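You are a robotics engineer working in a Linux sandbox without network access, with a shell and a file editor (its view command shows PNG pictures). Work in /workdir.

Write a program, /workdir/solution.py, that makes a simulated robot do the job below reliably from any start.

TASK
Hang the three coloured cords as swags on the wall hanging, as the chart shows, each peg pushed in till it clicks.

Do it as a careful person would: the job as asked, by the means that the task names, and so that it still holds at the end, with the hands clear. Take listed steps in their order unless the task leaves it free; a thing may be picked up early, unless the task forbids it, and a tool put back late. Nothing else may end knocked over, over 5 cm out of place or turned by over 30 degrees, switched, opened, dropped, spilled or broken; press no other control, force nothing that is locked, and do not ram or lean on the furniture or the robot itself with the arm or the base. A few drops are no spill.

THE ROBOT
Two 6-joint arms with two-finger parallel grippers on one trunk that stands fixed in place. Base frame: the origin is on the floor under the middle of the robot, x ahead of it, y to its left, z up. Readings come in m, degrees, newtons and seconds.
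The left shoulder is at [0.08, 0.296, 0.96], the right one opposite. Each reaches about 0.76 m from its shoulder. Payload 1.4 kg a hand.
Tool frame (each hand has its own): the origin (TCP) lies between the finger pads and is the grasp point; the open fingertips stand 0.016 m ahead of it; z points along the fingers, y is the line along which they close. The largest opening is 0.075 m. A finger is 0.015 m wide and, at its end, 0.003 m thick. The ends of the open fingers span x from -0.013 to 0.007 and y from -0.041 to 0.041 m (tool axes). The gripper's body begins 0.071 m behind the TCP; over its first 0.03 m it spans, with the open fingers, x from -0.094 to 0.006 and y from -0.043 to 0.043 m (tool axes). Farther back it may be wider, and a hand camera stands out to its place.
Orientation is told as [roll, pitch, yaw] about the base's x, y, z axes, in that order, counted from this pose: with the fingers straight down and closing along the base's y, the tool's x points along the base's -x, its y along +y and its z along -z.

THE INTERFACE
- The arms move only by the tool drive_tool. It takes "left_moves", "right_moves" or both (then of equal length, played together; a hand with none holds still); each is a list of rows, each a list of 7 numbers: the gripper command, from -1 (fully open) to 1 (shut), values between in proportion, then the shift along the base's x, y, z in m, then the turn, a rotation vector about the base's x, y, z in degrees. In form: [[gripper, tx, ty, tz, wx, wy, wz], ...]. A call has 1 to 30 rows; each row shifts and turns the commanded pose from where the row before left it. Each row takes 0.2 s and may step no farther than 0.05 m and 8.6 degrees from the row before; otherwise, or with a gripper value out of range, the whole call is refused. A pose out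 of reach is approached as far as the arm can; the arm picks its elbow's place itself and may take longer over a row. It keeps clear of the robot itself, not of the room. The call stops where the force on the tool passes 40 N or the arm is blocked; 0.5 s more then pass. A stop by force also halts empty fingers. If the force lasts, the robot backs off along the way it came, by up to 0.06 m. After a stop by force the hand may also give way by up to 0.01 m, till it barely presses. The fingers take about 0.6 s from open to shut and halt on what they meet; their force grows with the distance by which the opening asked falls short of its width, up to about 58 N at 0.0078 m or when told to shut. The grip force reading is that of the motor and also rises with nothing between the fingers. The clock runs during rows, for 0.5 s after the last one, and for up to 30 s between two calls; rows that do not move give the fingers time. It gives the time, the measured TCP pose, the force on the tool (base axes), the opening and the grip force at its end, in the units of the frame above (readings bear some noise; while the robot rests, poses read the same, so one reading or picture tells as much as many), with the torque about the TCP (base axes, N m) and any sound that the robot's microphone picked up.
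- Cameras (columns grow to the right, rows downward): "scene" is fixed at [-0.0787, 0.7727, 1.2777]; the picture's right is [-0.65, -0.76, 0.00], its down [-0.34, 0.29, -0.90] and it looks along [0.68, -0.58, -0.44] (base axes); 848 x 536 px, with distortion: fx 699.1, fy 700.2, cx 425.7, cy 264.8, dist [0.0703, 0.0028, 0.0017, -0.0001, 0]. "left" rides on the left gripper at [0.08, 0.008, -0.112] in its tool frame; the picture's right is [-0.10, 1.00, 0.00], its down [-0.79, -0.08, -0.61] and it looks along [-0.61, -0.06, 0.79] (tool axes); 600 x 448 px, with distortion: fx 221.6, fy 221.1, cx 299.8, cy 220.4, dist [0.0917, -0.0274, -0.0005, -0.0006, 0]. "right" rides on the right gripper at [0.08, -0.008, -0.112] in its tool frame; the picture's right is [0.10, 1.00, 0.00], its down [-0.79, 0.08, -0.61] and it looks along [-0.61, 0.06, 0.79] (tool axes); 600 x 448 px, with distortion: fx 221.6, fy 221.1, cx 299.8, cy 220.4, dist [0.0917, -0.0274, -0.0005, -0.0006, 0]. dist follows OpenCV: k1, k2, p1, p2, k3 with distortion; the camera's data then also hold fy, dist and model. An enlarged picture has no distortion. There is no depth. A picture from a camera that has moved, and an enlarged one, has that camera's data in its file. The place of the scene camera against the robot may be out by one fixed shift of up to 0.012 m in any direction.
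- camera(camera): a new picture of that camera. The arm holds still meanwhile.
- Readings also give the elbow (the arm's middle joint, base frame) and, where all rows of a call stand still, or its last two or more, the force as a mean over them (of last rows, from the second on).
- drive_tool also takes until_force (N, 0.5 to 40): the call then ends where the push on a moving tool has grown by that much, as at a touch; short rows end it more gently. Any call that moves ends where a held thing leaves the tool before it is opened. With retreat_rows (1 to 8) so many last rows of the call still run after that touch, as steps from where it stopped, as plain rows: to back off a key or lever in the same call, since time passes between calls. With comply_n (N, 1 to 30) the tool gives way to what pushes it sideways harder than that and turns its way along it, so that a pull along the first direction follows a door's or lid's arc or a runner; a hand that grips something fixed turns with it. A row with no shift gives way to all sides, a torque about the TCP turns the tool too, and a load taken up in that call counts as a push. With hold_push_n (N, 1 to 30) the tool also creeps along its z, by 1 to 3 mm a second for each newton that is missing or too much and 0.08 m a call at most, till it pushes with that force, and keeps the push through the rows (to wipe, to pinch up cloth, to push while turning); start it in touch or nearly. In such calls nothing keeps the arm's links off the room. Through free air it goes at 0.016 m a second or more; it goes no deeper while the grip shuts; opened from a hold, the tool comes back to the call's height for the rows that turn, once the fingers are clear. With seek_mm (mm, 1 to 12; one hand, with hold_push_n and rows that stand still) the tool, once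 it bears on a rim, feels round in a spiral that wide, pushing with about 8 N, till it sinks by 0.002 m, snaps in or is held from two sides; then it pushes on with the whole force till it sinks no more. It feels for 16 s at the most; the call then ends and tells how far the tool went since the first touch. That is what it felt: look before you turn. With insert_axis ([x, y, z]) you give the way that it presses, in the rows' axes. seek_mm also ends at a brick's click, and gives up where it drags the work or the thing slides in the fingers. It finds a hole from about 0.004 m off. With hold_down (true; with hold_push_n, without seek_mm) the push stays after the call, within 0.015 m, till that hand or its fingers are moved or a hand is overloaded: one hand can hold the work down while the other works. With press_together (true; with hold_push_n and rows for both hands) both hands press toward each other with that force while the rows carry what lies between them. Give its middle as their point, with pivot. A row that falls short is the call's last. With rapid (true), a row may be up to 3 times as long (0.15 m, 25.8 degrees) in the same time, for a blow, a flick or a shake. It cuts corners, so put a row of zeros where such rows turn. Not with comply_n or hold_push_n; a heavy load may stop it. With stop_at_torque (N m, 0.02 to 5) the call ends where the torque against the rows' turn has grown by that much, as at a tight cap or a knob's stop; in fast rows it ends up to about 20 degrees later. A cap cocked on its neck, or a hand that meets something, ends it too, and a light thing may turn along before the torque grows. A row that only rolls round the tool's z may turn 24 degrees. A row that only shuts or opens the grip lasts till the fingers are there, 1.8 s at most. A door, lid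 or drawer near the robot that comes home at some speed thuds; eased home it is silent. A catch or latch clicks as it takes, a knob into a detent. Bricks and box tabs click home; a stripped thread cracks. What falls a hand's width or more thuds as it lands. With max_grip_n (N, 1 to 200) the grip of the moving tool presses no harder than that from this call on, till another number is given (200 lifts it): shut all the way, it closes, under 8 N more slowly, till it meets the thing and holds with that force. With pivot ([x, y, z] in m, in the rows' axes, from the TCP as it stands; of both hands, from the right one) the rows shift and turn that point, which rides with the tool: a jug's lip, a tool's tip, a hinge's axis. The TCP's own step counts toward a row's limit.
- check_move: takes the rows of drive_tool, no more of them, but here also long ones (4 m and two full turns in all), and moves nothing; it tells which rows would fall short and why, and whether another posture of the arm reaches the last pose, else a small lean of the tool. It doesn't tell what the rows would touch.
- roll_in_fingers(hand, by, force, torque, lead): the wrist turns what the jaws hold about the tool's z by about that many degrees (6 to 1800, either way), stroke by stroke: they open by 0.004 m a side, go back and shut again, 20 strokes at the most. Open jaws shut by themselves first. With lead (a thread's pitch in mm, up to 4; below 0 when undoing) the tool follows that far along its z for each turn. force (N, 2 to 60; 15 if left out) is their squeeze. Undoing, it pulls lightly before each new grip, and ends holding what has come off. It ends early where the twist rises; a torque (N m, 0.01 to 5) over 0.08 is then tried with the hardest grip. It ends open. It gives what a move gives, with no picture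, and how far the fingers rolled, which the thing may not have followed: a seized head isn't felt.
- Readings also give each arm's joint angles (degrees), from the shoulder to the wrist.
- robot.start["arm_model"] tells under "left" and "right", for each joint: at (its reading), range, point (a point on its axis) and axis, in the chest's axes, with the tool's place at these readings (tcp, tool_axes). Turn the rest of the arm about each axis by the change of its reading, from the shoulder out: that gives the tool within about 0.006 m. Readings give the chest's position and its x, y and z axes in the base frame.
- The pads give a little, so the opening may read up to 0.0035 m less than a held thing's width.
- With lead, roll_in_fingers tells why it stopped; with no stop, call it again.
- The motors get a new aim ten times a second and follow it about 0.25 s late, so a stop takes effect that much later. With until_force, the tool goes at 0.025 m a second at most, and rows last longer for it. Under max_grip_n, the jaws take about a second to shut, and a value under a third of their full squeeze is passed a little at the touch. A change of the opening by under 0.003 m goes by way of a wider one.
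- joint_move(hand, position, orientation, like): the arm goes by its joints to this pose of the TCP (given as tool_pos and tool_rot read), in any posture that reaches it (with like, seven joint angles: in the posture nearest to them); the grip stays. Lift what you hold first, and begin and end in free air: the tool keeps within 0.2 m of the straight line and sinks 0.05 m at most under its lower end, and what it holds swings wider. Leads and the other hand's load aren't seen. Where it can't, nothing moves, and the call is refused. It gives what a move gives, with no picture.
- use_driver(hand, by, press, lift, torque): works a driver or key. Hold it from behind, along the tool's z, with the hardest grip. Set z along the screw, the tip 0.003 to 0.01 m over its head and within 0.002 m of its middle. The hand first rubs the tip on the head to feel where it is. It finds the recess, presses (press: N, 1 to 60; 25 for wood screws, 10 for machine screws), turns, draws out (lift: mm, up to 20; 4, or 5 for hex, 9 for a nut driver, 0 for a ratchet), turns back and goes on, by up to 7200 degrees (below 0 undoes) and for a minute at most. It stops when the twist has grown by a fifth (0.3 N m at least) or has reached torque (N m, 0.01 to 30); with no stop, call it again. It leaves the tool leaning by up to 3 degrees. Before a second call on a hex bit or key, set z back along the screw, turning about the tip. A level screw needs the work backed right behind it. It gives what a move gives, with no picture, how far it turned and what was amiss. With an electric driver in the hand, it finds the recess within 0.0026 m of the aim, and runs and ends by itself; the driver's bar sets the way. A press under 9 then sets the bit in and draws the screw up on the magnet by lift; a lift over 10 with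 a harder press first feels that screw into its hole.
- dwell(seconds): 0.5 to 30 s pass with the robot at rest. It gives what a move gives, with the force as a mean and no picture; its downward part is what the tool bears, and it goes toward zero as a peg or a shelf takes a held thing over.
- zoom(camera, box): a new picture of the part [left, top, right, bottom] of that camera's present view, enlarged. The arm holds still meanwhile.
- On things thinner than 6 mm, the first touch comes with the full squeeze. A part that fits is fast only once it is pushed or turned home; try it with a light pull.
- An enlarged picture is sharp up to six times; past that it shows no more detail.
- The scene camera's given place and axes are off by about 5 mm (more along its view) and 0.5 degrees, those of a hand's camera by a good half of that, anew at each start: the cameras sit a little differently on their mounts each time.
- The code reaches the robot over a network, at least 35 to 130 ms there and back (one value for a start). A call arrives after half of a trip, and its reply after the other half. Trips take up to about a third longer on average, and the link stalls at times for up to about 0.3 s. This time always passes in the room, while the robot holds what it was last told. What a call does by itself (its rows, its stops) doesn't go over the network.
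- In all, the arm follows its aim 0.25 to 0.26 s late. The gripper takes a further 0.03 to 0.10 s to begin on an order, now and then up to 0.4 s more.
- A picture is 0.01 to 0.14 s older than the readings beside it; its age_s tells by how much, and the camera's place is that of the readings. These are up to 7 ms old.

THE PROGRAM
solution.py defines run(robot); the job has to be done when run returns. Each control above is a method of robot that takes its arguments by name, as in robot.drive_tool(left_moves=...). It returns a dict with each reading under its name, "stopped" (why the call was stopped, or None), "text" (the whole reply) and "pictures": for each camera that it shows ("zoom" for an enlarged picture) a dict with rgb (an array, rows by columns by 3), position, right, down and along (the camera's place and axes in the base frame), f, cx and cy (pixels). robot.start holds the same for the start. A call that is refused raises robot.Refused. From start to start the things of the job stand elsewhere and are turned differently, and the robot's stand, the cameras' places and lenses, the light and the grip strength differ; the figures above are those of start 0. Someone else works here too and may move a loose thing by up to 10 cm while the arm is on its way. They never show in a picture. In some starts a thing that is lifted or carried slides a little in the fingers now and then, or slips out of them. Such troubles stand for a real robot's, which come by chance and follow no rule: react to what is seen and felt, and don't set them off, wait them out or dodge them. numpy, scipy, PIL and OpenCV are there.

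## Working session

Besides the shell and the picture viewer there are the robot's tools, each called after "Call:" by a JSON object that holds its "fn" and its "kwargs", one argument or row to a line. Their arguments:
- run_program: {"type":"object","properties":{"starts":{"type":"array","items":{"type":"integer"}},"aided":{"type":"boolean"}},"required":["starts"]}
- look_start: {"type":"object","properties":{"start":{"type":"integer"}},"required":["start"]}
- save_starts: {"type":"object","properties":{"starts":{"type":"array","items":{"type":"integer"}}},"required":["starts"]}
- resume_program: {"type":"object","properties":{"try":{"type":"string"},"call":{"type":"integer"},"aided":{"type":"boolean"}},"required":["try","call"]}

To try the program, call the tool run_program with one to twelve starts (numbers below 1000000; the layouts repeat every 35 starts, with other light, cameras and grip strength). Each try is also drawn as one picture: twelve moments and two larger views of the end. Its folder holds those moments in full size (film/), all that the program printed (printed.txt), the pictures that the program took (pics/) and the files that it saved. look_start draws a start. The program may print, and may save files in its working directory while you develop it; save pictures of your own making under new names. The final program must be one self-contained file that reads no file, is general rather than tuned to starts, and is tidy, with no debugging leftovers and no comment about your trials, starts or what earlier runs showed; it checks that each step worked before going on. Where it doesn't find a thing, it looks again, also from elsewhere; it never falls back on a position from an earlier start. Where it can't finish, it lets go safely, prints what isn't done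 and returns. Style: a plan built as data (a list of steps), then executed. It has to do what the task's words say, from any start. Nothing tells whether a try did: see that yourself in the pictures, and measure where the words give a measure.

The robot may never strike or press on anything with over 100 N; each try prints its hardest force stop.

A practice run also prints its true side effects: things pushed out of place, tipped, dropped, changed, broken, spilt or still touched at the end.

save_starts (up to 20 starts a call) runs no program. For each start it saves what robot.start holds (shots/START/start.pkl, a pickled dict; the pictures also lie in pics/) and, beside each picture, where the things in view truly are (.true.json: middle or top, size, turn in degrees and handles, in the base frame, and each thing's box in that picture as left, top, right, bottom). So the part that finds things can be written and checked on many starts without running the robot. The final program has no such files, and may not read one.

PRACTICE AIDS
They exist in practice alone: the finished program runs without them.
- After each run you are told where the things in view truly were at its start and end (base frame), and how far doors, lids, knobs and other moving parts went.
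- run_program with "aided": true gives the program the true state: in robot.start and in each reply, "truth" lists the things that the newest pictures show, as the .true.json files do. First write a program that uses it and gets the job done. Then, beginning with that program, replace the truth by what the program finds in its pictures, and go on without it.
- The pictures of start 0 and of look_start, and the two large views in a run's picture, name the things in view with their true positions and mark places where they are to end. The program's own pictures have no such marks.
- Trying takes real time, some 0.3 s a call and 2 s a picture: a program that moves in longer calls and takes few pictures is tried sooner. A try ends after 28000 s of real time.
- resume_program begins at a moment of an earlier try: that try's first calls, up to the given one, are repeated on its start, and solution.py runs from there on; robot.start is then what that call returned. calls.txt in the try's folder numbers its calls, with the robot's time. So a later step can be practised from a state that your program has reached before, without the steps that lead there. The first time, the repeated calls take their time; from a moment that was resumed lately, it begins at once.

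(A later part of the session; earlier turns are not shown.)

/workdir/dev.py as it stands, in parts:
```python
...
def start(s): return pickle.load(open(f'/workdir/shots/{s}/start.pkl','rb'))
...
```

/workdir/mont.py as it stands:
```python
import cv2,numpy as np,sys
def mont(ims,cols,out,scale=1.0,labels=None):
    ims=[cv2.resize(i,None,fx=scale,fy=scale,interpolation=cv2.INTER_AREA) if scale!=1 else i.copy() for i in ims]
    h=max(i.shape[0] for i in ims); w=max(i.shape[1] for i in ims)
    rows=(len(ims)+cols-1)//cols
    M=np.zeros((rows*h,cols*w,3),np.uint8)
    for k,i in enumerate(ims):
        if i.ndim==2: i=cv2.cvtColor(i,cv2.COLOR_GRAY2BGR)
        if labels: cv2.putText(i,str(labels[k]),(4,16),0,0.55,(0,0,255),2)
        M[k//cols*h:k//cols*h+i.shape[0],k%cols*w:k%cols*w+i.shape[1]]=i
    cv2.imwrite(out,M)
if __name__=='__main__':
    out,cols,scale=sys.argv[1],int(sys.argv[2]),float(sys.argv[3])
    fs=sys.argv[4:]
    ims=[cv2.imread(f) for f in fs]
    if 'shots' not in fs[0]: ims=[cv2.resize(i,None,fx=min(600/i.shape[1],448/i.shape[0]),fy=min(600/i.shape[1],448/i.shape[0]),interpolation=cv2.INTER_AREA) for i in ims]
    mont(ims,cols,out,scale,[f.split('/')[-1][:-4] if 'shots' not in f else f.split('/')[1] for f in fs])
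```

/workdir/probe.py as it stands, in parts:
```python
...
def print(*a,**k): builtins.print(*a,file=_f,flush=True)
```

```bash
cd /workdir && cat src/f_fingers.py src/g_arm.py
```

```text
# ---------------------------------------------------------------- the fingers in their own camera

# The outline of a finger's end in tool axes, with y counted outward from its pad.
FINGER_OUTLINE = 1e-3 * np.array([(-17.5, 0, 2.5), (-5, 0, 15.5), (6.5, 0, 16.5), (7.5, 0.5, 16.5),
                                  (7.5, 3, 16.5), (5, 8.4, -7)])


def fit_fingers(view, tool, width):
    """Where the picture puts the tool, and the share of the fingers' outline that was found."""
    dots = [(a + (b - a) * t, unit(b - a)) for a, b in zip(FINGER_OUTLINE, FINGER_OUTLINE[1:])
            for t in np.linspace(0.1, 0.9, 3 + int(length(b - a) / 0.0015))]
    points, tangents = (np.array(column) for column in zip(*dots))
    points = points + [0, width / 2, 0]
    points, tangents = (np.concatenate([a, a * [1, -1, 1]]) for a in (points, tangents))
    along = view.project(tool.world(points + 1e-4 * tangents)) - view.project(tool.world(points))
    sight = axes_along(tool.p - view.camera.p)

    def found(shifts, slack):
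        uv = view.project(tool.world(points) + shifts[:, None])
        return np.mean(1 / (1 + (view.gap_to_edge(uv, np.broadcast_to(along, uv.shape)) / slack) ** 2), axis=1)

    shifts = 1e-3 * np.mgrid[-12:12.1:3, -11:11.1:0.7, -11:11.1:0.7].reshape(3, -1).T @ sight.T
    doubt = spread(sight, (0.005,) * 3, sight, (0.4 * DEG, 0.01 * DEG, 0.01 * DEG))
    tool = settle_on_edges(view, tool.shifted(shifts[np.argmax(found(shifts, 3))]), tool, doubt,
                           lambda _: (points, tangents), (5, 4, 3, 3))
    return tool, float(found(np.zeros((1, 3)), 2)[0])
# ---------------------------------------------------------------- arms

FINGERS_DOWN = np.diag([-1.0, 1.0, -1.0])
FULL_OPENING, OPEN, AJAR = 0.075, 0.042, 0.031
SHOULDER_BEAM = ((-0.15, -0.43, 0.82), (0.15, 0.43, 0.9))

# Balls (x, y, z, radius in tool axes) that cover the half-open fingers, the gripper, the wrist and the camera.
HAND_BALLS = 1e-3 * np.array(
    [(x, side * y, z, r) for side in (1, -1) for x, y, z, r in (
        (0, 23, 8, 7), (-12, 26, -20, 13), (-14, 32, -52, 18), (-50, 28, -58, 18), (-20, 26, -85, 24), (-72, 26, -85, 24))]
    + [(-44, 0, -125, 33), (-44, 0, -175, 50), (30, 0, -135, 15), (89, 0, -123, 22)])


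class Setback(Exception):
    """A step did not work out."""


def hand_axes(yaw, pitch):
    """The tool's axes with its camera behind it and its fingers leaning forward by `pitch`."""
    return turn(yaw * UP) @ turn([0, -pitch, 0]) @ FINGERS_DOWN


class Chain:
    """The kinematics of one arm."""

    def __init__(self, model, chest):
        self.moving = [i for i, axis in enumerate(model["axis"]) if length(axis) > 0.5]
        self.rest = np.radians(model["at"])[self.moving]
        self.low, self.high = np.radians(model["range"])[self.moving].T
        self.points = chest.world(model["point"])[self.moving]
        self.axes = unit(np.array(model["axis"])[self.moving] @ chest.R.T)
        self.tool = chest @ Pose(model["tcp"], squared_up(np.transpose(model["tool_axes"])))
        self.span = length(np.diff(self.points[1:4], axis=0)).sum()

    def state(self, joints):
        """The tool's pose, the Jacobian and a point on each joint."""
        R, t, points, axes = np.eye(3), np.zeros(3), [], []
        for point, axis, angle in zip(self.points, self.axes, joints - self.rest):
            points.append(R @ point + t)
            axes.append(R @ axis)
            spin = cv2.Rodrigues(axis * angle)[0]
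            R, t = R @ spin, t + R @ (point - spin @ point)
        pose = Pose(t, R) @ self.tool
        return pose, np.hstack([np.cross(axes, pose.p - points), axes]).T, np.array(points)

    def pose(self, joints):
        return self.state(joints)[0]

    def solve(self, pose, seed=None, spare=0.0):
        """Joint angles for the pose, or None. `spare` is reach that has to be left over."""
        if seed is None:
            seed = np.array([0, 35, 85, 40, 90, 0]) * DEG
            seed[0] = self.axes[0, 2] * heading(pose.world([-0.044, 0, -0.166]) - self.points[0])
        joints, room = seed, 8 * spare
        for _ in range(40):
            now, jacobian, points = self.state(joints)
            miss = now.step_to(pose)
            if np.abs(miss).max() < 2e-5:
                return joints if length(points[3] - points[1]) < self.span - spare else None
            step = np.linalg.solve(jacobian.T @ jacobian + 1e-5 * np.eye(6), jacobian.T @ miss)
            joints = np.clip(joints + step * min(1, 0.5 / np.abs(step).max()), self.low + room, self.high - room)
        return None


class Arm:
    """One arm with its gripper and camera.

    `joints` and `aim` are read and commanded joint angles; adding `bias` gives the true ones.
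    """
    STIFFNESS = np.array([80.0, 80, 80, 11, 11, 11])
    PLAY = np.array([0.18, 0.28, 0.15, 0.18, 0.2, 0.2]) * DEG

    def __init__(self, robot, side):
        start = robot.start
        self.robot, self.side = robot, side
        self.chain = Chain(start["arm_model"][side], Pose(start["chest position"], np.transpose(start["chest axes"])))
        self.bias = np.zeros(6)
        self.clicks = 0
        self.calibrated = False
        self.held = None
        self._read(start)
        self.aim = self.joints.copy()
        self.opening = self.width
        self.lens = View(start["pictures"][side])
        self.given_mount = self.chain.pose(self.joints).inverse() @ self.lens.camera
        self.mount = self.given_mount

    @property
    def pose(self):
        return self.chain.pose(self.joints + self.bias)

    def _read(self, reply):
        self.joints = np.radians(reply[self.side + "_joint angles"])[self.chain.moving]
        axes = Rotation.from_euler("xyz", reply[self.side + "_tool_rot"], degrees=True).as_matrix() @ FINGERS_DOWN
        self._read_pose(Pose(reply[self.side + "_tool_pos"], axes))
        self.width = reply[self.side + "_gripper_width"]
        self.force = np.array(reply[self.side + "_force"])
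        heard = " ".join(line for line in reply["text"].lower().splitlines() if line.startswith("heard"))
        self.clicks += "snap" in heard or "click" in heard

    def _read_pose(self, pose):
        finer = self.chain.solve(pose, self.joints)
        if finer is not None and np.abs(finer - self.joints).max() < 3 * DEG:
            self.joints = finer

    def joints_for(self, pose, seed=None):
        true = self.chain.solve(pose, self.joints + self.bias if seed is None else seed + self.bias)
        if true is None:
            true = self.chain.solve(pose)
        if true is None:
            raise Setback(f"the {self.side} arm cannot reach {np.round(pose.p, 2)}")
        return true - self.bias

    def strain(self, *poses, spare=0.006):
        """How near the poses bring the wrist to its limits (0 to 1), or None if one cannot be taken."""
        worst = 0.0
        for pose in poses:
            if length(pose.world([-0.044, 0, -0.166]) - self.chain.points[1]) > self.chain.span + 0.1:
                return None
            joints = self.chain.solve(pose, spare=spare)
            if joints is None:
                return None
            foot, shoulder, elbow = self.chain.state(joints)[2][:3]
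            own = np.r_[np.linspace(foot, shoulder, 3), np.linspace(shoulder, elbow, 8)]
            balls = pose.world(HAND_BALLS[:, :3])
            gaps = np.minimum(length(balls[:, None] - own).min(1) - 0.05, gap_to_box(balls, SHOULDER_BEAM) - 0.015)
            if (gaps < HAND_BALLS[:, 3]).any():
                return None
            share = np.abs(2 * joints - self.chain.high - self.chain.low) / (self.chain.high - self.chain.low)
            worst = max(worst, share[4:].max())
        return worst

    def reaches(self, *poses, spare=0.006):
        return self.strain(*poses, spare=spare) is not None

    def bearing(self, point):
        return heading(point - self.chain.points[0])

    def stance(self, bearing, height=0.1, pitch=40 * DEG):
        """A pose high above the table, close to the shoulder."""
        return Pose(Pose.level(self.chain.points[0], bearing).world([0.29, 0, height]), hand_axes(bearing, pitch))

    def drawn_in(self, pose):
        """The nearest pose of that height in easy reach, toward or away from the shoulder."""
        inward = -turn(self.bearing(pose.p) * UP)[:, 0]
        for by in sorted(np.arange(-0.12, 0.3, 0.02), key=abs):
            if self.reaches(pose.shifted(by * inward), spare=0.012):
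                return pose.shifted(by * inward)
        raise Setback(f"the {self.side} arm finds no way past {np.round(pose.p, 2)}")

    def send(self, aims, **options):
        """Plays joint aims, one a row. Returns why the robot stopped early, or None."""
        rows, last = [], self.chain.pose(self.aim)
        grip = float(np.clip(1 - 2 * self.opening / FULL_OPENING, -1, 1))
        for aim in aims:
            pose = self.chain.pose(aim)
            step = last.step_to(pose)
            parts = int(max(length(step[:3]) / 0.049, length(step[3:]) / (8.4 * DEG))) + 1
            rows += [[grip, *(step[:3] / parts).tolist(), *(step[3:] / parts / DEG).tolist()]] * parts
            last = pose
        for first in range(0, len(rows), 30):
            reply = self.robot.drive_tool(**{self.side + "_moves": rows[first:first + 30]}, **options)
            self._read(reply)
            if reply["stopped"]:
                self.aim = self.joints.copy()
                return reply["stopped"]
        self.aim = np.array(aims[-1])
        return None

    def plan_glide(self, poses, speed=0.2):
        """Joint aims, one a row, along straight lines through the poses."""
        way = [self.chain.pose(self.aim + self.bias), *poses]
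        steps = [a.step_to(b) for a, b in zip(way, way[1:])]
        rows = np.array([max(length(s[:3]), 0.29 * length(s[3:])) / (0.2 * speed) for s in steps]) + 1e-6
        ends = np.cumsum(rows)
        aims = [self.aim]
        for at in np.linspace(0, ends[-1], int(np.ceil(ends[-1])) + 1)[1:]:
            leg = min(int(np.searchsorted(ends, at)), len(steps) - 1)
            aims.append(self.joints_for(way[leg].nudged(steps[leg] * (1 - (ends[leg] - at) / rows[leg])), aims[-1]))
            if np.abs(aims[-1] - aims[-2]).max() > 45 * DEG:
                raise Setback(f"the {self.side} arm cannot follow that way")
        return aims[1:]

    def glide(self, *poses, speed=0.2, easing=2):
        """Goes through the poses, easing in and out over so many rows."""
        aims = self.plan_glide(poses, speed)
        aims = np.array([self.aim] * (easing - 1) + aims + aims[-1:] * easing)
        stopped = self.send([aims[i:i + easing].mean(0) for i in range(len(aims) - easing + 1)])
        if stopped:
            raise Setback(stopped)
        if length(self.pose.p - poses[-1].p) > 0.025:
            self.aim = self.joints.copy()
            raise Setback(f"the {self.side} arm fell short of {np.round(poses[-1].p, 2)}")

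    def settle(self, pose, point=(0, 0, 0), within=0.0007, rounds=4):
        """Works against the joints' friction till that point of the tool is where the pose puts it."""
        goal = self.joints_for(pose)
        for _ in range(rounds):
            if length(self.pose.world(point) - pose.world(point)) < within:
                return
            miss = goal - self.joints
            way = np.sign(miss)
            lead = way * np.clip(way * (self.aim - self.joints), self.PLAY, 2 * DEG)
            aim = np.where(np.abs(miss) > 0.04 * DEG, goal + lead, self.aim)
            self.send([(self.aim + aim) / 2, aim, aim])

    def press(self, pose, force, rows=3):
        """Aims the soft joints so that the tool, held at that pose, pushes with just that force."""
        goal = self.joints_for(pose)
        torques = self.chain.state(goal + self.bias)[1][:3].T @ force
        aim = goal + torques / self.STIFFNESS
        return self.send([*np.linspace(self.aim, aim, rows + 1)[1:], aim])

    def set_opening(self, opening):
        self.opening = opening
        self.send([self.aim])

    def look(self, at, zoom):
        """An enlarged picture of the hand's camera, as near as may be around that place."""
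        self.lens.camera = self.pose @ self.mount
        half = self.lens.size / 2 / zoom
        middle = np.clip(self.lens.project(at), half, self.lens.size - half)
        box = np.rint(np.r_[middle - half, middle + half]).astype(int).tolist()
        view = View(self.robot.zoom(camera=self.side, box=box)["pictures"]["zoom"])
        self._read_pose(Pose(view.camera.p, view.camera.R) @ self.given_mount.inverse())
        view.camera = self.pose @ self.mount
        return view
```

```bash
cd /workdir && cat src/h_bench.py spy.py dev.py last.sh build.py; cat solution.py
```

```text
# ---------------------------------------------------------------- what is known of the workplace

Sighting = namedtuple("Sighting", "pose table")


class Bench:
    """Finds the hanging and the pegs, and moves the hands among them."""
    SAFE_HEIGHT = 0.125
    # Places to look for a cord, in the hanging's axes, and how steeply to look down at each.
    LOOKOUTS = ((0.02, 0.31, 54), (0.05, -0.31, 52), (-0.08, 0.0, 58), (-0.08, -0.3, 64), (0.12, 0.26, 70),
                (0.18, -0.28, 66), (-0.08, 0.33, 64), (0.14, 0.0, 72), (0.03, -0.5, 56), (0.24, -0.33, 45))

    def __init__(self, robot):
        self.robot = robot
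        self.arms = {side: Arm(robot, side) for side in ("left", "right")}
        self.stand = None
        self.stand_views = []
        self.seated = {}
        self.hints = {}

    def hole(self, number):
        return self.stand @ Pose(HOLES[number - 1])

    def on_table(self, x, y):
        return self.stand.world([x, y, TABLE + PEG.RADIUS])

    # ---- moving

    def clearance(self, *poses, swags=False):
        """The least gap between the hand at those poses and the hanging with its pegs."""
        boxes = [((0, -BAR_END, TABLE), (0.046, BAR_END, BAR_TOP)), ((0, -FOOT_END, TABLE), (FOOT_DEPTH, FOOT_END, FOOT_TOP))]
        for y in (HOLES[number - 1, 1] for number in self.seated):
            boxes.append(((-0.11, y - 0.06, TABLE), (0, y + 0.06, 0.01)) if swags
                         else ((-0.045, y - 0.011, -0.011), (0, y + 0.011, 0.011)))
        balls = np.array([self.stand.local(pose.world(HAND_BALLS[:, :3])) for pose in poses])
        return min((gap_to_box(balls, box) - HAND_BALLS[:, 3]).min() for box in boxes)

    def raised(self, arm, pose, height):
        return arm.drawn_in(pose.shifted(max(0, self.stand.p[2] + height - pose.p[2]) * UP))

    def travel(self, arm, pose):
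        """Takes an empty hand to the pose, over the top of the hanging unless the way is free."""
        for other in self.arms.values():
            if other is not arm:
                self.park(other)
        self._fly(arm, pose)

    def _fly(self, arm, pose):
        now = arm.pose
        line = [now.nudged(now.step_to(pose) * share) for share in np.linspace(0.1, 1, 12)]
        if self.stand is None or self.clearance(*line, swags=True) > 0.02:
            way = [pose]
        else:
            way = [self.raised(arm, now, self.SAFE_HEIGHT), self.raised(arm, pose, self.SAFE_HEIGHT), pose]
        try:
            arm.plan_glide(way)
        except Setback:
            middle = arm.stance(arm.bearing((now.p + pose.p) / 2), pitch=20 * DEG)
            way = [middle, pose] if self.stand is None else [
                self.raised(arm, now, self.SAFE_HEIGHT), middle, self.raised(arm, pose, self.SAFE_HEIGHT), pose]
        arm.glide(*way)

    def park(self, arm):
        pose = arm.stance((40 if arm.side == "left" else -40) * DEG, 0.13, 20 * DEG)
        if length(arm.pose.p - pose.p) > 0.05:
            self._fly(arm, pose)

    def vantage(self, arm, at, distance, slope, yaws):
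        """A pose from which the hand's camera has a free view of that place, or None."""
        for yaw in yaws:
            for farther in (1, 1.2, 0.85):
                for above_fingers in (26, 16):
                    axes = hand_axes(yaw, (52 + above_fingers) * DEG - slope)
                    eye = at + farther * distance * (turn(yaw * UP) @ [-np.cos(slope), 0, np.sin(slope)])
                    pose = Pose(eye - axes @ arm.mount.p, axes)
                    if arm.reaches(pose, spare=0.015) and (self.stand is None or self.clearance(pose, swags=True) > 0.025):
                        return pose
        return None

    # ---- the hanging

    def face_stand(self, arm, stand, aside=0.0, slope=36 * DEG):
        """Looks at the row of holes from the front, or as near to it as the arm gets."""
        yaw = stand.yaw + aside
        toward = np.clip(wrapped(arm.bearing(stand.p) - yaw), -40 * DEG, 40 * DEG)
        pose = (self.vantage(arm, stand.p, 0.29, slope, (yaw, yaw + toward / 2, yaw + toward))
                or self.vantage(arm, stand.p, 0.29, 55 * DEG, (yaw, yaw + toward / 2, yaw + toward)))
        if pose is None:
            return None
        arm.opening = OPEN
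        self.travel(arm, pose)
        return arm.look(stand.p - 0.02 * UP, 1.35)

    def find_stand(self):
        for height, pitch in ((0.09, 40), (0.04, 32)):
            for outward in (-15, 35, -55, 75):
                for arm in self.arms.values():
                    bearing = (outward if arm.side == "left" else -outward) * DEG
                    self.travel(arm, arm.stance(bearing, height, pitch * DEG))
                    view = arm.look(arm.pose.world([0.03, 0, 0.02]), 1.5)
                    for _ in range(4):
                        stand, count = find_hole_row(view) if view else (None, 0)
                        if count == len(HOLES):
                            self.stand = Pose.level(stand.p, stand.yaw)
                            self.note_stand(arm, view, stand)
                            return
                        view = self.face_stand(arm, stand) if count else None
        raise Setback("the wall hanging is not to be seen")

    def note_stand(self, arm, view, guess):
        """Fits the hanging in a view, then all joint biases and its place to all views so far."""
        stand, holes = fit_stand(view, guess)
        if len(holes) < 6:
            return False
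        self.stand_views.append((arm, arm.joints.copy(), view.camera.inverse() @ stand))
        arms, before = list(self.arms.values()), self.stand
        usual = np.array([1, 1, 1, 2, 2, 2]) * DEG

        def unpack(z):
            return dict(zip(arms, z[:12].reshape(2, 6) * usual)), Pose.level(before.p + 0.01 * z[12:15], before.yaw + DEG * z[15])

        def misses(z):
            biases, level = unpack(z)
            gaps = [level.step_to(one.chain.pose(joints + biases[one]) @ one.mount @ seen)
                    for one, joints, seen in self.stand_views]
            return np.r_[(np.array(gaps) / np.repeat([0.0025, 0.5 * DEG], 3)).ravel(), z[:12]]

        biases, self.stand = unpack(least_squares(misses, np.zeros(16), loss="soft_l1", f_scale=2, max_nfev=15).x)
        for one in arms:
            one.bias = biases[one]
        return True

    def calibrate(self, side):
        """Learns where the camera sits on that hand, and how far the arm's readings are off."""
        arm, good, fingers_found = self.arms[side], 0, 0.0
        for aside, slope in ((0, 36), (22, 48), (-22, 28), (-10, 52), (12, 30), (0, 44)):
            view = self.face_stand(arm, self.stand, aside * DEG, slope * DEG)
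            if view is not None:
                row, count = find_hole_row(view)
                if count == len(HOLES) or good:
                    good += self.note_stand(arm, view, row if count == len(HOLES) else self.stand)
            if good == 3:
                break
        if not good:
            return
        for y in sorted((0.1, -0.1, 0.28, -0.28), key=lambda y: length(self.on_table(0, y) - arm.pose.p)):
            place = self.stand.world([-0.13, y, 0.0])
            pose = Pose(place, hand_axes(arm.bearing(place), 5 * DEG))
            pose = pose if arm.reaches(pose, spare=0.015) else arm.drawn_in(pose.shifted(0.1 * UP))
            self.travel(arm, pose)
            view = arm.look(arm.pose.p, 4)
            tool, found = fit_fingers(view, arm.pose, arm.width)
            if found > max(fingers_found, 0.5):
                arm.mount, fingers_found = tool.inverse() @ view.camera, found
            if found > 0.65:
                break
        arm.calibrated = True

    # ---- the pegs

    def examine(self, view, guess, colour, slack=0.006, swing=12 * DEG):
        """The pose of a peg of that colour near the guess, or None."""
        away = guess.p - view.camera.p
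        doubt = spread(axes_along(away), (0.03 * length(away), slack, slack), guess.R, (14 * DEG, 5 * DEG, swing))
        pose, quality = PEG.fit(view, guess, doubt)
        return pose if quality > PEG_QUALITY and self.colour_behind(view, pose) == colour else None

    @staticmethod
    def colour_behind(view, peg):
        return cord_colour(view, peg.world([(PEG.REAR - x, y, 0) for x in np.arange(0.003, 0.012, 0.001)
                                            for y in (-0.0015, 0, 0.0015)]))

    def is_loose(self, view, pose):
        """Whether what shows at that place is something else than a peg in its hole."""
        sight = unit(pose.p - view.camera.p)
        return all(length(np.cross(self.hole(n).world([-0.015, 0, 0]) - view.camera.p, sight)) > 0.016 for n in self.seated)

    def survey(self, colour, at, slope):
        """The loose pegs of a colour that a hand's camera finds around that place."""
        arms = sorted(self.arms.values(), key=lambda arm: (not arm.calibrated, length(arm.pose.p - at) / 3
                                                           + length(arm.chain.points[0] - at)))
        for arm in arms:
            pose = self.vantage(arm, at, 0.37, slope, (arm.bearing(at),))
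            if pose is not None:
                break
        else:
            return []
        arm.opening = OPEN
        self.travel(arm, pose)
        table = TableMap(arm.look(at, 1.7), at, 0.3)
        likely = [(hue, guess) for hue, guess in table.likely_pegs() if self.is_loose(table.view, guess)]
        found = []
        for guess in [guess for hue, guess in likely if hue == colour][:4]:
            if len(found) + list(self.seated.values()).count(colour) < 2:
                peg = self.examine(arm.look(guess.p, 6), guess, colour)
                if peg is not None and all(length(peg.p - other.pose.p) > 0.015 for other in found):
                    found.append(Sighting(peg, table))
        return found

    def search(self, colour):
        """Yields the loose pegs of a colour as seen from one lookout after another."""
        lookouts = [(self.on_table(x, y), slope * DEG) for x, y, slope in self.LOOKOUTS]
        if colour in self.hints:
            hint = self.on_table(*self.stand.local(self.hints[colour])[:2])
            lookouts = [(hint, 56 * DEG)] + sorted(lookouts, key=lambda lookout: length(lookout[0] - hint))
        for at, slope in lookouts:
            found = self.survey(colour, at, slope)
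            if found:
                self.hints[colour] = np.mean([one.pose.p for one in found], axis=0)
                yield found
"""development only: logs"""
import numpy as np, builtins, pickle, os, time
np.set_printoptions(precision=4,suppress=True,linewidth=200)
_f=open('log.txt','a')
def log(*a): builtins.print(*a,file=_f,flush=True)
def mm(v): return np.round(np.asarray(v)*1000,1).tolist()
def dg(v): return np.round(np.degrees(v),1).tolist()
class Spy:
    def __init__(s,r): s.r=r; s.start=r.start; s.Refused=r.Refused; s.n=0; s.truth=r.start.get('truth',[]); s.clock=0
    def __getattr__(s,k):
        def f(**a):
            s.n+=1; r=getattr(s.r,k)(**a); s.clock=r.get('clock',s.clock)
            if k in('zoom','camera'): s.truth=r.get('truth',[])
            else:
                ex=[l for l in r['text'].split('\n') if not l.startswith(('left_','right_','chest','clock','left joints','right joints'))]
                if ex: log('   !!',s.n,k,ex)
            return r
        return f
    def pegs(s,c): return [(t['centre'],t['yaw']+90,t['tilt']) for t in s.truth if t['name']==c+' cord peg']
def hook(lib,robot):
    """wrap the library's functions so that each logs, and keep the views"""
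    os.makedirs('views',exist_ok=True); t0=time.time()
    def P(p): return None if p is None else (mm(p.p),dg([p.yaw,np.arcsin(p.R[2,0])]))
    def wrap(owner,name,after):
        f=getattr(owner,name)
        def g(*a,**k):
            r=f(*a,**k)
            try: after(r,*a,**k)
            except Exception as e: log('hook error',name,repr(e))
            return r
        setattr(owner,name,g)
    calls=[]
    def keep(kind,v,*a):
        calls.append((kind,getattr(v,'n',0),a)); pickle.dump(calls,open('views/calls.pkl','wb'))
    def look(v,arm,at,zoom):
        import cv2
        v.n=robot.n; cv2.imwrite(f'views/{v.n:03d}.png',v.rgb[:,:,::-1].astype(np.uint8))
        pickle.dump(dict(p=v.camera.p,R=v.camera.R,f=v.f,c=v.centre,truth=robot.truth,side=arm.side,zoom=zoom,at=at),open(f'views/{v.n:03d}.pkl','wb'))
    wrap(lib.Arm,'look',look)
    wrap(lib,'find_hole_row',lambda r,v:(log(v.n,'row',r[1],P(r[0])),keep('row',v,r)))
    wrap(lib,'fit_stand',lambda r,v,p,*a,**k:(log(v.n,'stand',r[0] and (mm(p.local(r[0].p)),dg(lib.turn_between(p.R,r[0].R)@p.R)),''.join(map(str,r[1]))),keep('stand',v,r,p)))
    wrap(lib,'fit_fingers',lambda r,v,t,w:(log(v.n,'fingers',mm(t.local(r[0].p)),round(r[1],2)),keep('fingers',v,r,t,w)))
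    def fit(r,s,v,p,d,held=False):
        T=[t for t in robot.truth if 'peg' in t['name']]; e=''
        if T: t=min(T,key=lambda t:np.linalg.norm(t['centre']-r[0].p)); e=('truth',t['name'][0],mm(r[0].p-t['centre']),t['yaw']+90,t['tilt'])
        log(v.n,'held' if held else 'peg',P(r[0]),'moved',mm(p.local(r[0].p)),dg(lib.turn_between(p.R,r[0].R)@p.R),'q',round(r[1],2),lib.Bench.colour_behind(v,r[0]),*e); keep('peg',v,r,p,d,held)
    wrap(lib.PegShape,'fit',fit)
    wrap(lib.TableMap,'likely_pegs',lambda r,t:(log(t.view.n,'likely',[((c or '-')[0],*np.rint(p.p[:2]*1000).astype(int).tolist()) for c,p in r]),keep('likely',t.view,r,t.corner,len(t.brown))))
    wrap(lib.Bench,'calibrate',lambda r,b,side:log('calibrated',side,b.arms[side].calibrated,dg(b.arms[side].bias),P(b.stand),'t',robot.clock,round(time.time()-t0)))
    lib.note=lambda *a:log('  ',robot.n,f'{robot.clock:.0f}s',*[mm(x) if isinstance(x,np.ndarray) else x for x in a])
    return wrap
import numpy as np, cv2, json, pickle, glob
from scipy.spatial.transform import Rotation as Rot
from scipy.optimize import least_squares
from mont import mont
np.set_printoptions(precision=4,suppress=True,linewidth=160)
def loadpic(path):
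    p=json.load(open(path[:-4]+'.json'))
    for k in ('position','right','down','along','dist'):
        if k in p: p[k]=np.array(p[k],float)
    p['rgb']=cv2.imread(path)[:,:,::-1].copy()
    return p
def start(s): return pickle.load(open(f'/workdir/shots/{s}/start.pkl','rb'))
def KD(p): return np.array([[p['f'],0,p['cx']],[0,p.get('fy',p['f']),p['cy']],[0,0,1]]),np.array(p.get('dist',np.zeros(5)),float)
def ray(p,uv):
    K,D=KD(p); n=cv2.undistortPoints(np.array(uv,float).reshape(-1,1,2),K,D).reshape(-1,2)
    d=n[:,:1]*p['right']+n[:,1:]*p['down']+p['along']; return d/np.linalg.norm(d,axis=1,keepdims=True)
def atz(p,uv,z):
    d=ray(p,uv); return p['position']+d*((z-p['position'][2])/d[:,2:])
def proj(p,X):
    K,D=KD(p); Q=(np.array(X,float).reshape(-1,3)-p['position'])@np.array([p['right'],p['down'],p['along']]).T
    return cv2.projectPoints(Q,np.zeros(3),np.zeros(3),K,D)[0].reshape(-1,2)
def drawpeg(im,v,pose,col=(0,255,255),held=False):
    from lib import PEG
    pts,_,sh,_=PEG.seen_from(pose.local(v.camera.p)[None],PEG.dense,held)
    for u in v.project(pose.world(pts[0,sh[0]])):
        if v.shows(u): im[int(round(u[1])),int(round(u[0]))]=col; im[int(round(u[1]))+1,int(round(u[0]))]=col
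def bgr(v): return v.rgb[:,:,::-1].astype(np.uint8).copy()
def crop(im,c,r,out=300):
    M=np.array([[out/2/r,0,out/2-c[0]*out/2/r],[0,out/2/r,out/2-c[1]*out/2/r]]); return cv2.warpAffine(im,M,(out,out))
#!/bin/bash
d=$(ls -d runs/* | tail -1); date; cut -c1-${3:-260} $d/log.txt; python3 mont.py v/a.png ${1:-4} ${2:-0.6} $(ls $d/pics/*.png | grep -v /000_)
import glob,sys
s='\n\n'.join(open(f).read() for f in sorted(glob.glob('/workdir/src/*.py')))
open('/workdir/lib.py','w').write(s)
import sys; sys.path.insert(0,'/workdir')
import lib
from lib import *
from spy import *
def run(robot):
    robot=Spy(robot); hook(lib,robot); b=Bench(robot)
    b.find_stand(); b.calibrate('left'); b.calibrate('right')
    for c in ('orange','green','yellow'):
        if c!='orange': b.LOOKOUTS=Bench.LOOKOUTS[1:]
        f=next(b.search(c),[]); log(c,len(f))
```

```bash
cd /workdir && python3 mont.py v/a.png 4 0.55 runs/010_start10/views/*.png && cat runs/010_start10/log.txt | head -30
```

```text
3 row 0 None
6 row 0 None
9 row 0 None
11 row 0 None
13 row 0 None
16 row 0 None
19 row 0 None
22 row 0 None
25 row 0 None
28 row 0 None
31 row 0 None
34 row 0 None
37 row 0 None
40 row 0 None
43 row 0 None
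46 row 0 None
```

View /workdir/v/a.png

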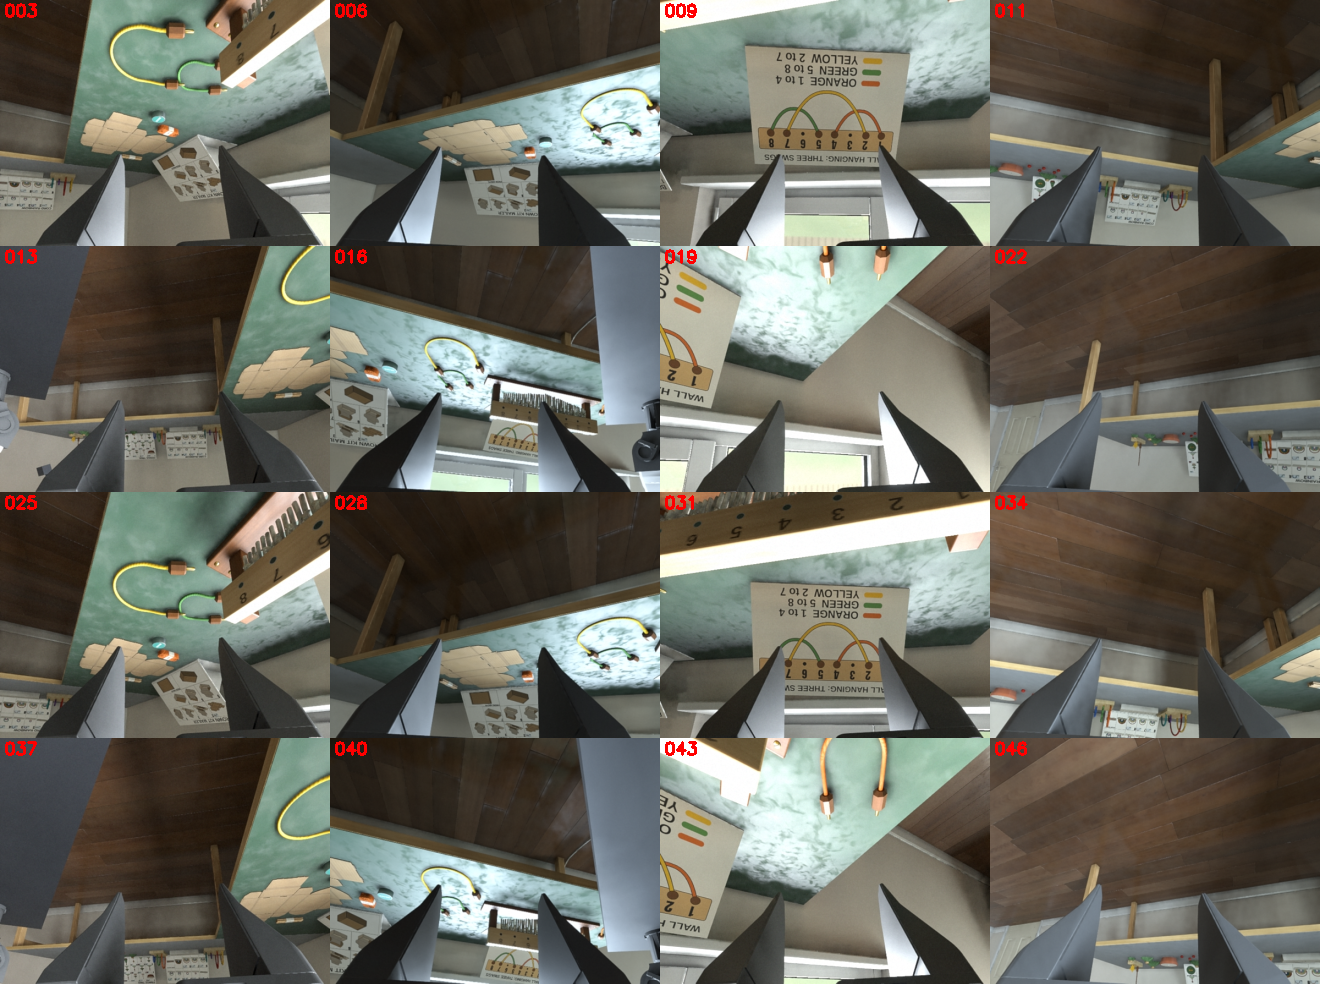

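```bash
cd /workdir && python3 - <<'E'
import json,glob,numpy as np
from lib import *
from dev import start
for s in (0,10):
    T={}
    for f in glob.glob(f'shots/{s}/**/*.true.json',recursive=True):
        j=json.load(open(f)); j=j if isinstance(j,list) else j.get('things',j)
        for t in j: T[(t['name'],str(t.get('centre',t.get('top'))))]=t
    for t in T.values(): print(s,{k:v for k,v in t.items() if k!='box'})
m=start(0)['arm_model']['left']; print(m['range'])
E
```

```text
0 {'name': 'orange swag cord', 'centre': [0.477, 0.506, 0.725], 'corners': [[0.459, 0.539, 0.723], [0.454, 0.476, 0.723], [0.521, 0.461, 0.73], [0.527, 0.544, 0.73]], 'top_z': 0.73}
0 {'name': 'orange cord peg', 'centre': [0.55, 0.543, 0.73], 'size': [0.021, 0.021, 0.048], 'yaw': -94.0, 'tilt': 90, 'foot_top_z': [0.72, 0.741]}
0 {'name': 'orange cord peg', 'centre': [0.544, 0.459, 0.73], 'size': [0.021, 0.021, 0.048], 'yaw': -94.0, 'tilt': 90, 'foot_top_z': [0.72, 0.741]}
0 {'name': 'green cord peg', 'centre': [0.751, -0.062, 0.73], 'size': [0.021, 0.021, 0.048], 'yaw': -108.0, 'tilt': 90, 'foot_top_z': [0.72, 0.741]}
0 {'name': 'green cord peg', 'centre': [0.725, -0.141, 0.73], 'size': [0.021, 0.021, 0.048], 'yaw': -109.0, 'tilt': 90, 'foot_top_z': [0.72, 0.741]}
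0 {'name': 'yellow swag cord', 'centre': [0.566, -0.117, 0.724], 'corners': [[0.554, -0.065, 0.723], [0.529, -0.156, 0.723], [0.613, -0.196, 0.73], [0.648, -0.067, 0.73]], 'top_z': 0.73}
0 {'name': 'yellow cord peg', 'centre': [0.635, -0.201, 0.73], 'size': [0.021, 0.021, 0.048], 'yaw': -103.0, 'tilt': 90, 'foot_top_z': [0.72, 0.741]}
0 {'name': 'brown kit mailer left front ear', 'centre': [0.423, -0.466, 0.721], 'handles': [[0.427, -0.448, 0.721]], 'moves': 'turns', 'axis': [1.0, 0.0, 0.0], 'pivot': [0.421, -0.49, 0.721], 'now': -0.0, 'shut_open': [90.0, 0.0]}
0 {'name': 'brown kit mailer front wall', 'centre': [0.422, -0.58, 0.721], 'moves': 'turns', 'axis': [0.0, 1.0, 0.0], 'pivot': [0.451, -0.58, 0.721], 'now': 0.0, 'shut_open': [90.0, 0.0]}
0 {'name': 'brown kit mailer left wall top', 'centre': [0.505, -0.425, 0.721], 'moves': 'turns', 'axis': [1.0, 0.0, 0.0], 'pivot': [0.505, -0.429, 0.721], 'now': 0.0, 'shut_open': [90.0, 0.0]}
0 {'name': 'brown kit mailer left inner wall', 'centre': [0.505, -0.393, 0.721], 'handles': [[0.505, -0.373, 0.721]], 'moves': 'turns', 'axis': [1.0, 0.0, 0.0], 'pivot': [0.505, -0.422, 0.721], 'now': 0.0, 'shut_open': [90.0, 0.0]}
0 {'name': 'brown kit mailer left outer wall', 'centre': [0.505, -0.457, 0.721], 'moves': 'turns', 'axis': [1.0, 0.0, 0.0], 'pivot': [0.505, -0.487, 0.721], 'now': -0.0, 'shut_open': [90.0, 0.0]}
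0 {'name': 'brown kit mailer', 'centre': [0.505, -0.58, 0.721], 'size': [0.186, 0.108, 0.003], 'yaw': -90.0, 'tilt': 0, 'foot_top_z': [0.72, 0.723]}
0 {'name': 'brown kit mailer left back ear', 'centre': [0.587, -0.466, 0.721], 'handles': [[0.583, -0.448, 0.721]], 'moves': 'turns', 'axis': [1.0, 0.0, 0.0], 'pivot': [0.589, -0.49, 0.721], 'now': 0.0, 'shut_open': [90.0, 0.0]}
0 {'name': 'bead tin', 'centre': [0.585, -0.31, 0.73], 'size': [0.044, 0.044, 0.02], 'yaw': -90.0, 'tilt': 0, 'foot_top_z': [0.72, 0.74]}
0 {'name': 'brown kit mailer right front ear', 'centre': [0.423, -0.694, 0.721], 'handles': [[0.427, -0.712, 0.721]], 'moves': 'turns', 'axis': [-1.0, 0.0, 0.0], 'pivot': [0.421, -0.67, 0.721], 'now': -0.0, 'shut_open': [90.0, 0.0]}
10 {'name': 'orange swag cord', 'centre': [0.124, 0.624, 0.725], 'corners': [[0.09, 0.677, 0.73], [0.09, 0.609, 0.723], [0.152, 0.599, 0.723], [0.173, 0.664, 0.73]], 'top_z': 0.73}
10 {'name': 'orange cord peg', 'centre': [0.094, 0.7, 0.73], 'size': [0.021, 0.021, 0.048], 'yaw': -9.0, 'tilt': 90, 'foot_top_z': [0.72, 0.741]}
10 {'name': 'orange cord peg', 'centre': [0.177, 0.687, 0.73], 'size': [0.021, 0.021, 0.048], 'yaw': -9.0, 'tilt': 90, 'foot_top_z': [0.72, 0.741]}
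10 {'name': 'green swag cord', 'centre': [0.595, 0.215, 0.725], 'corners': [[0.564, 0.269, 0.73], [0.558, 0.202, 0.723], [0.63, 0.192, 0.723], [0.646, 0.251, 0.73]], 'top_z': 0.73}
10 {'name': 'green cord peg', 'centre': [0.569, 0.291, 0.73], 'size': [0.021, 0.021, 0.048], 'yaw': -12.0, 'tilt': 90, 'foot_top_z': [0.72, 0.741]}
10 {'name': 'green cord peg', 'centre': [0.651, 0.273, 0.73], 'size': [0.021, 0.021, 0.048], 'yaw': -12.0, 'tilt': 90, 'foot_top_z': [0.72, 0.741]}
10 {'name': 'yellow swag cord', 'centre': [0.512, 0.109, 0.724], 'corners': [[0.465, 0.191, 0.73], [0.459, 0.098, 0.723], [0.55, 0.07, 0.723], [0.595, 0.151, 0.73]], 'top_z': 0.73}
10 {'name': 'yellow cord peg', 'centre': [0.472, 0.213, 0.73], 'size': [0.021, 0.021, 0.048], 'yaw': -17.0, 'tilt': 90, 'foot_top_z': [0.72, 0.741]}
10 {'name': 'yellow cord peg', 'centre': [0.602, 0.173, 0.73], 'size': [0.021, 0.021, 0.048], 'yaw': -17.0, 'tilt': 90, 'foot_top_z': [0.72, 0.741]}
10 {'name': 'brown kit mailer left front ear', 'centre': [0.735, -0.136, 0.721], 'handles': [[0.725, -0.121, 0.721]], 'moves': 'turns', 'axis': [0.71, 0.71, 0.0], 'pivot': [0.75, -0.155, 0.721], 'now': -0.0, 'shut_open': [90.0, 0.0]}
[[-148.0, 173.0], [-88.0, 118.0], [0.0, 0.0], [2.0, 175.0], [-88.0, 88.0], [2.0, 178.0], [-118.0, 118.0]]
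```

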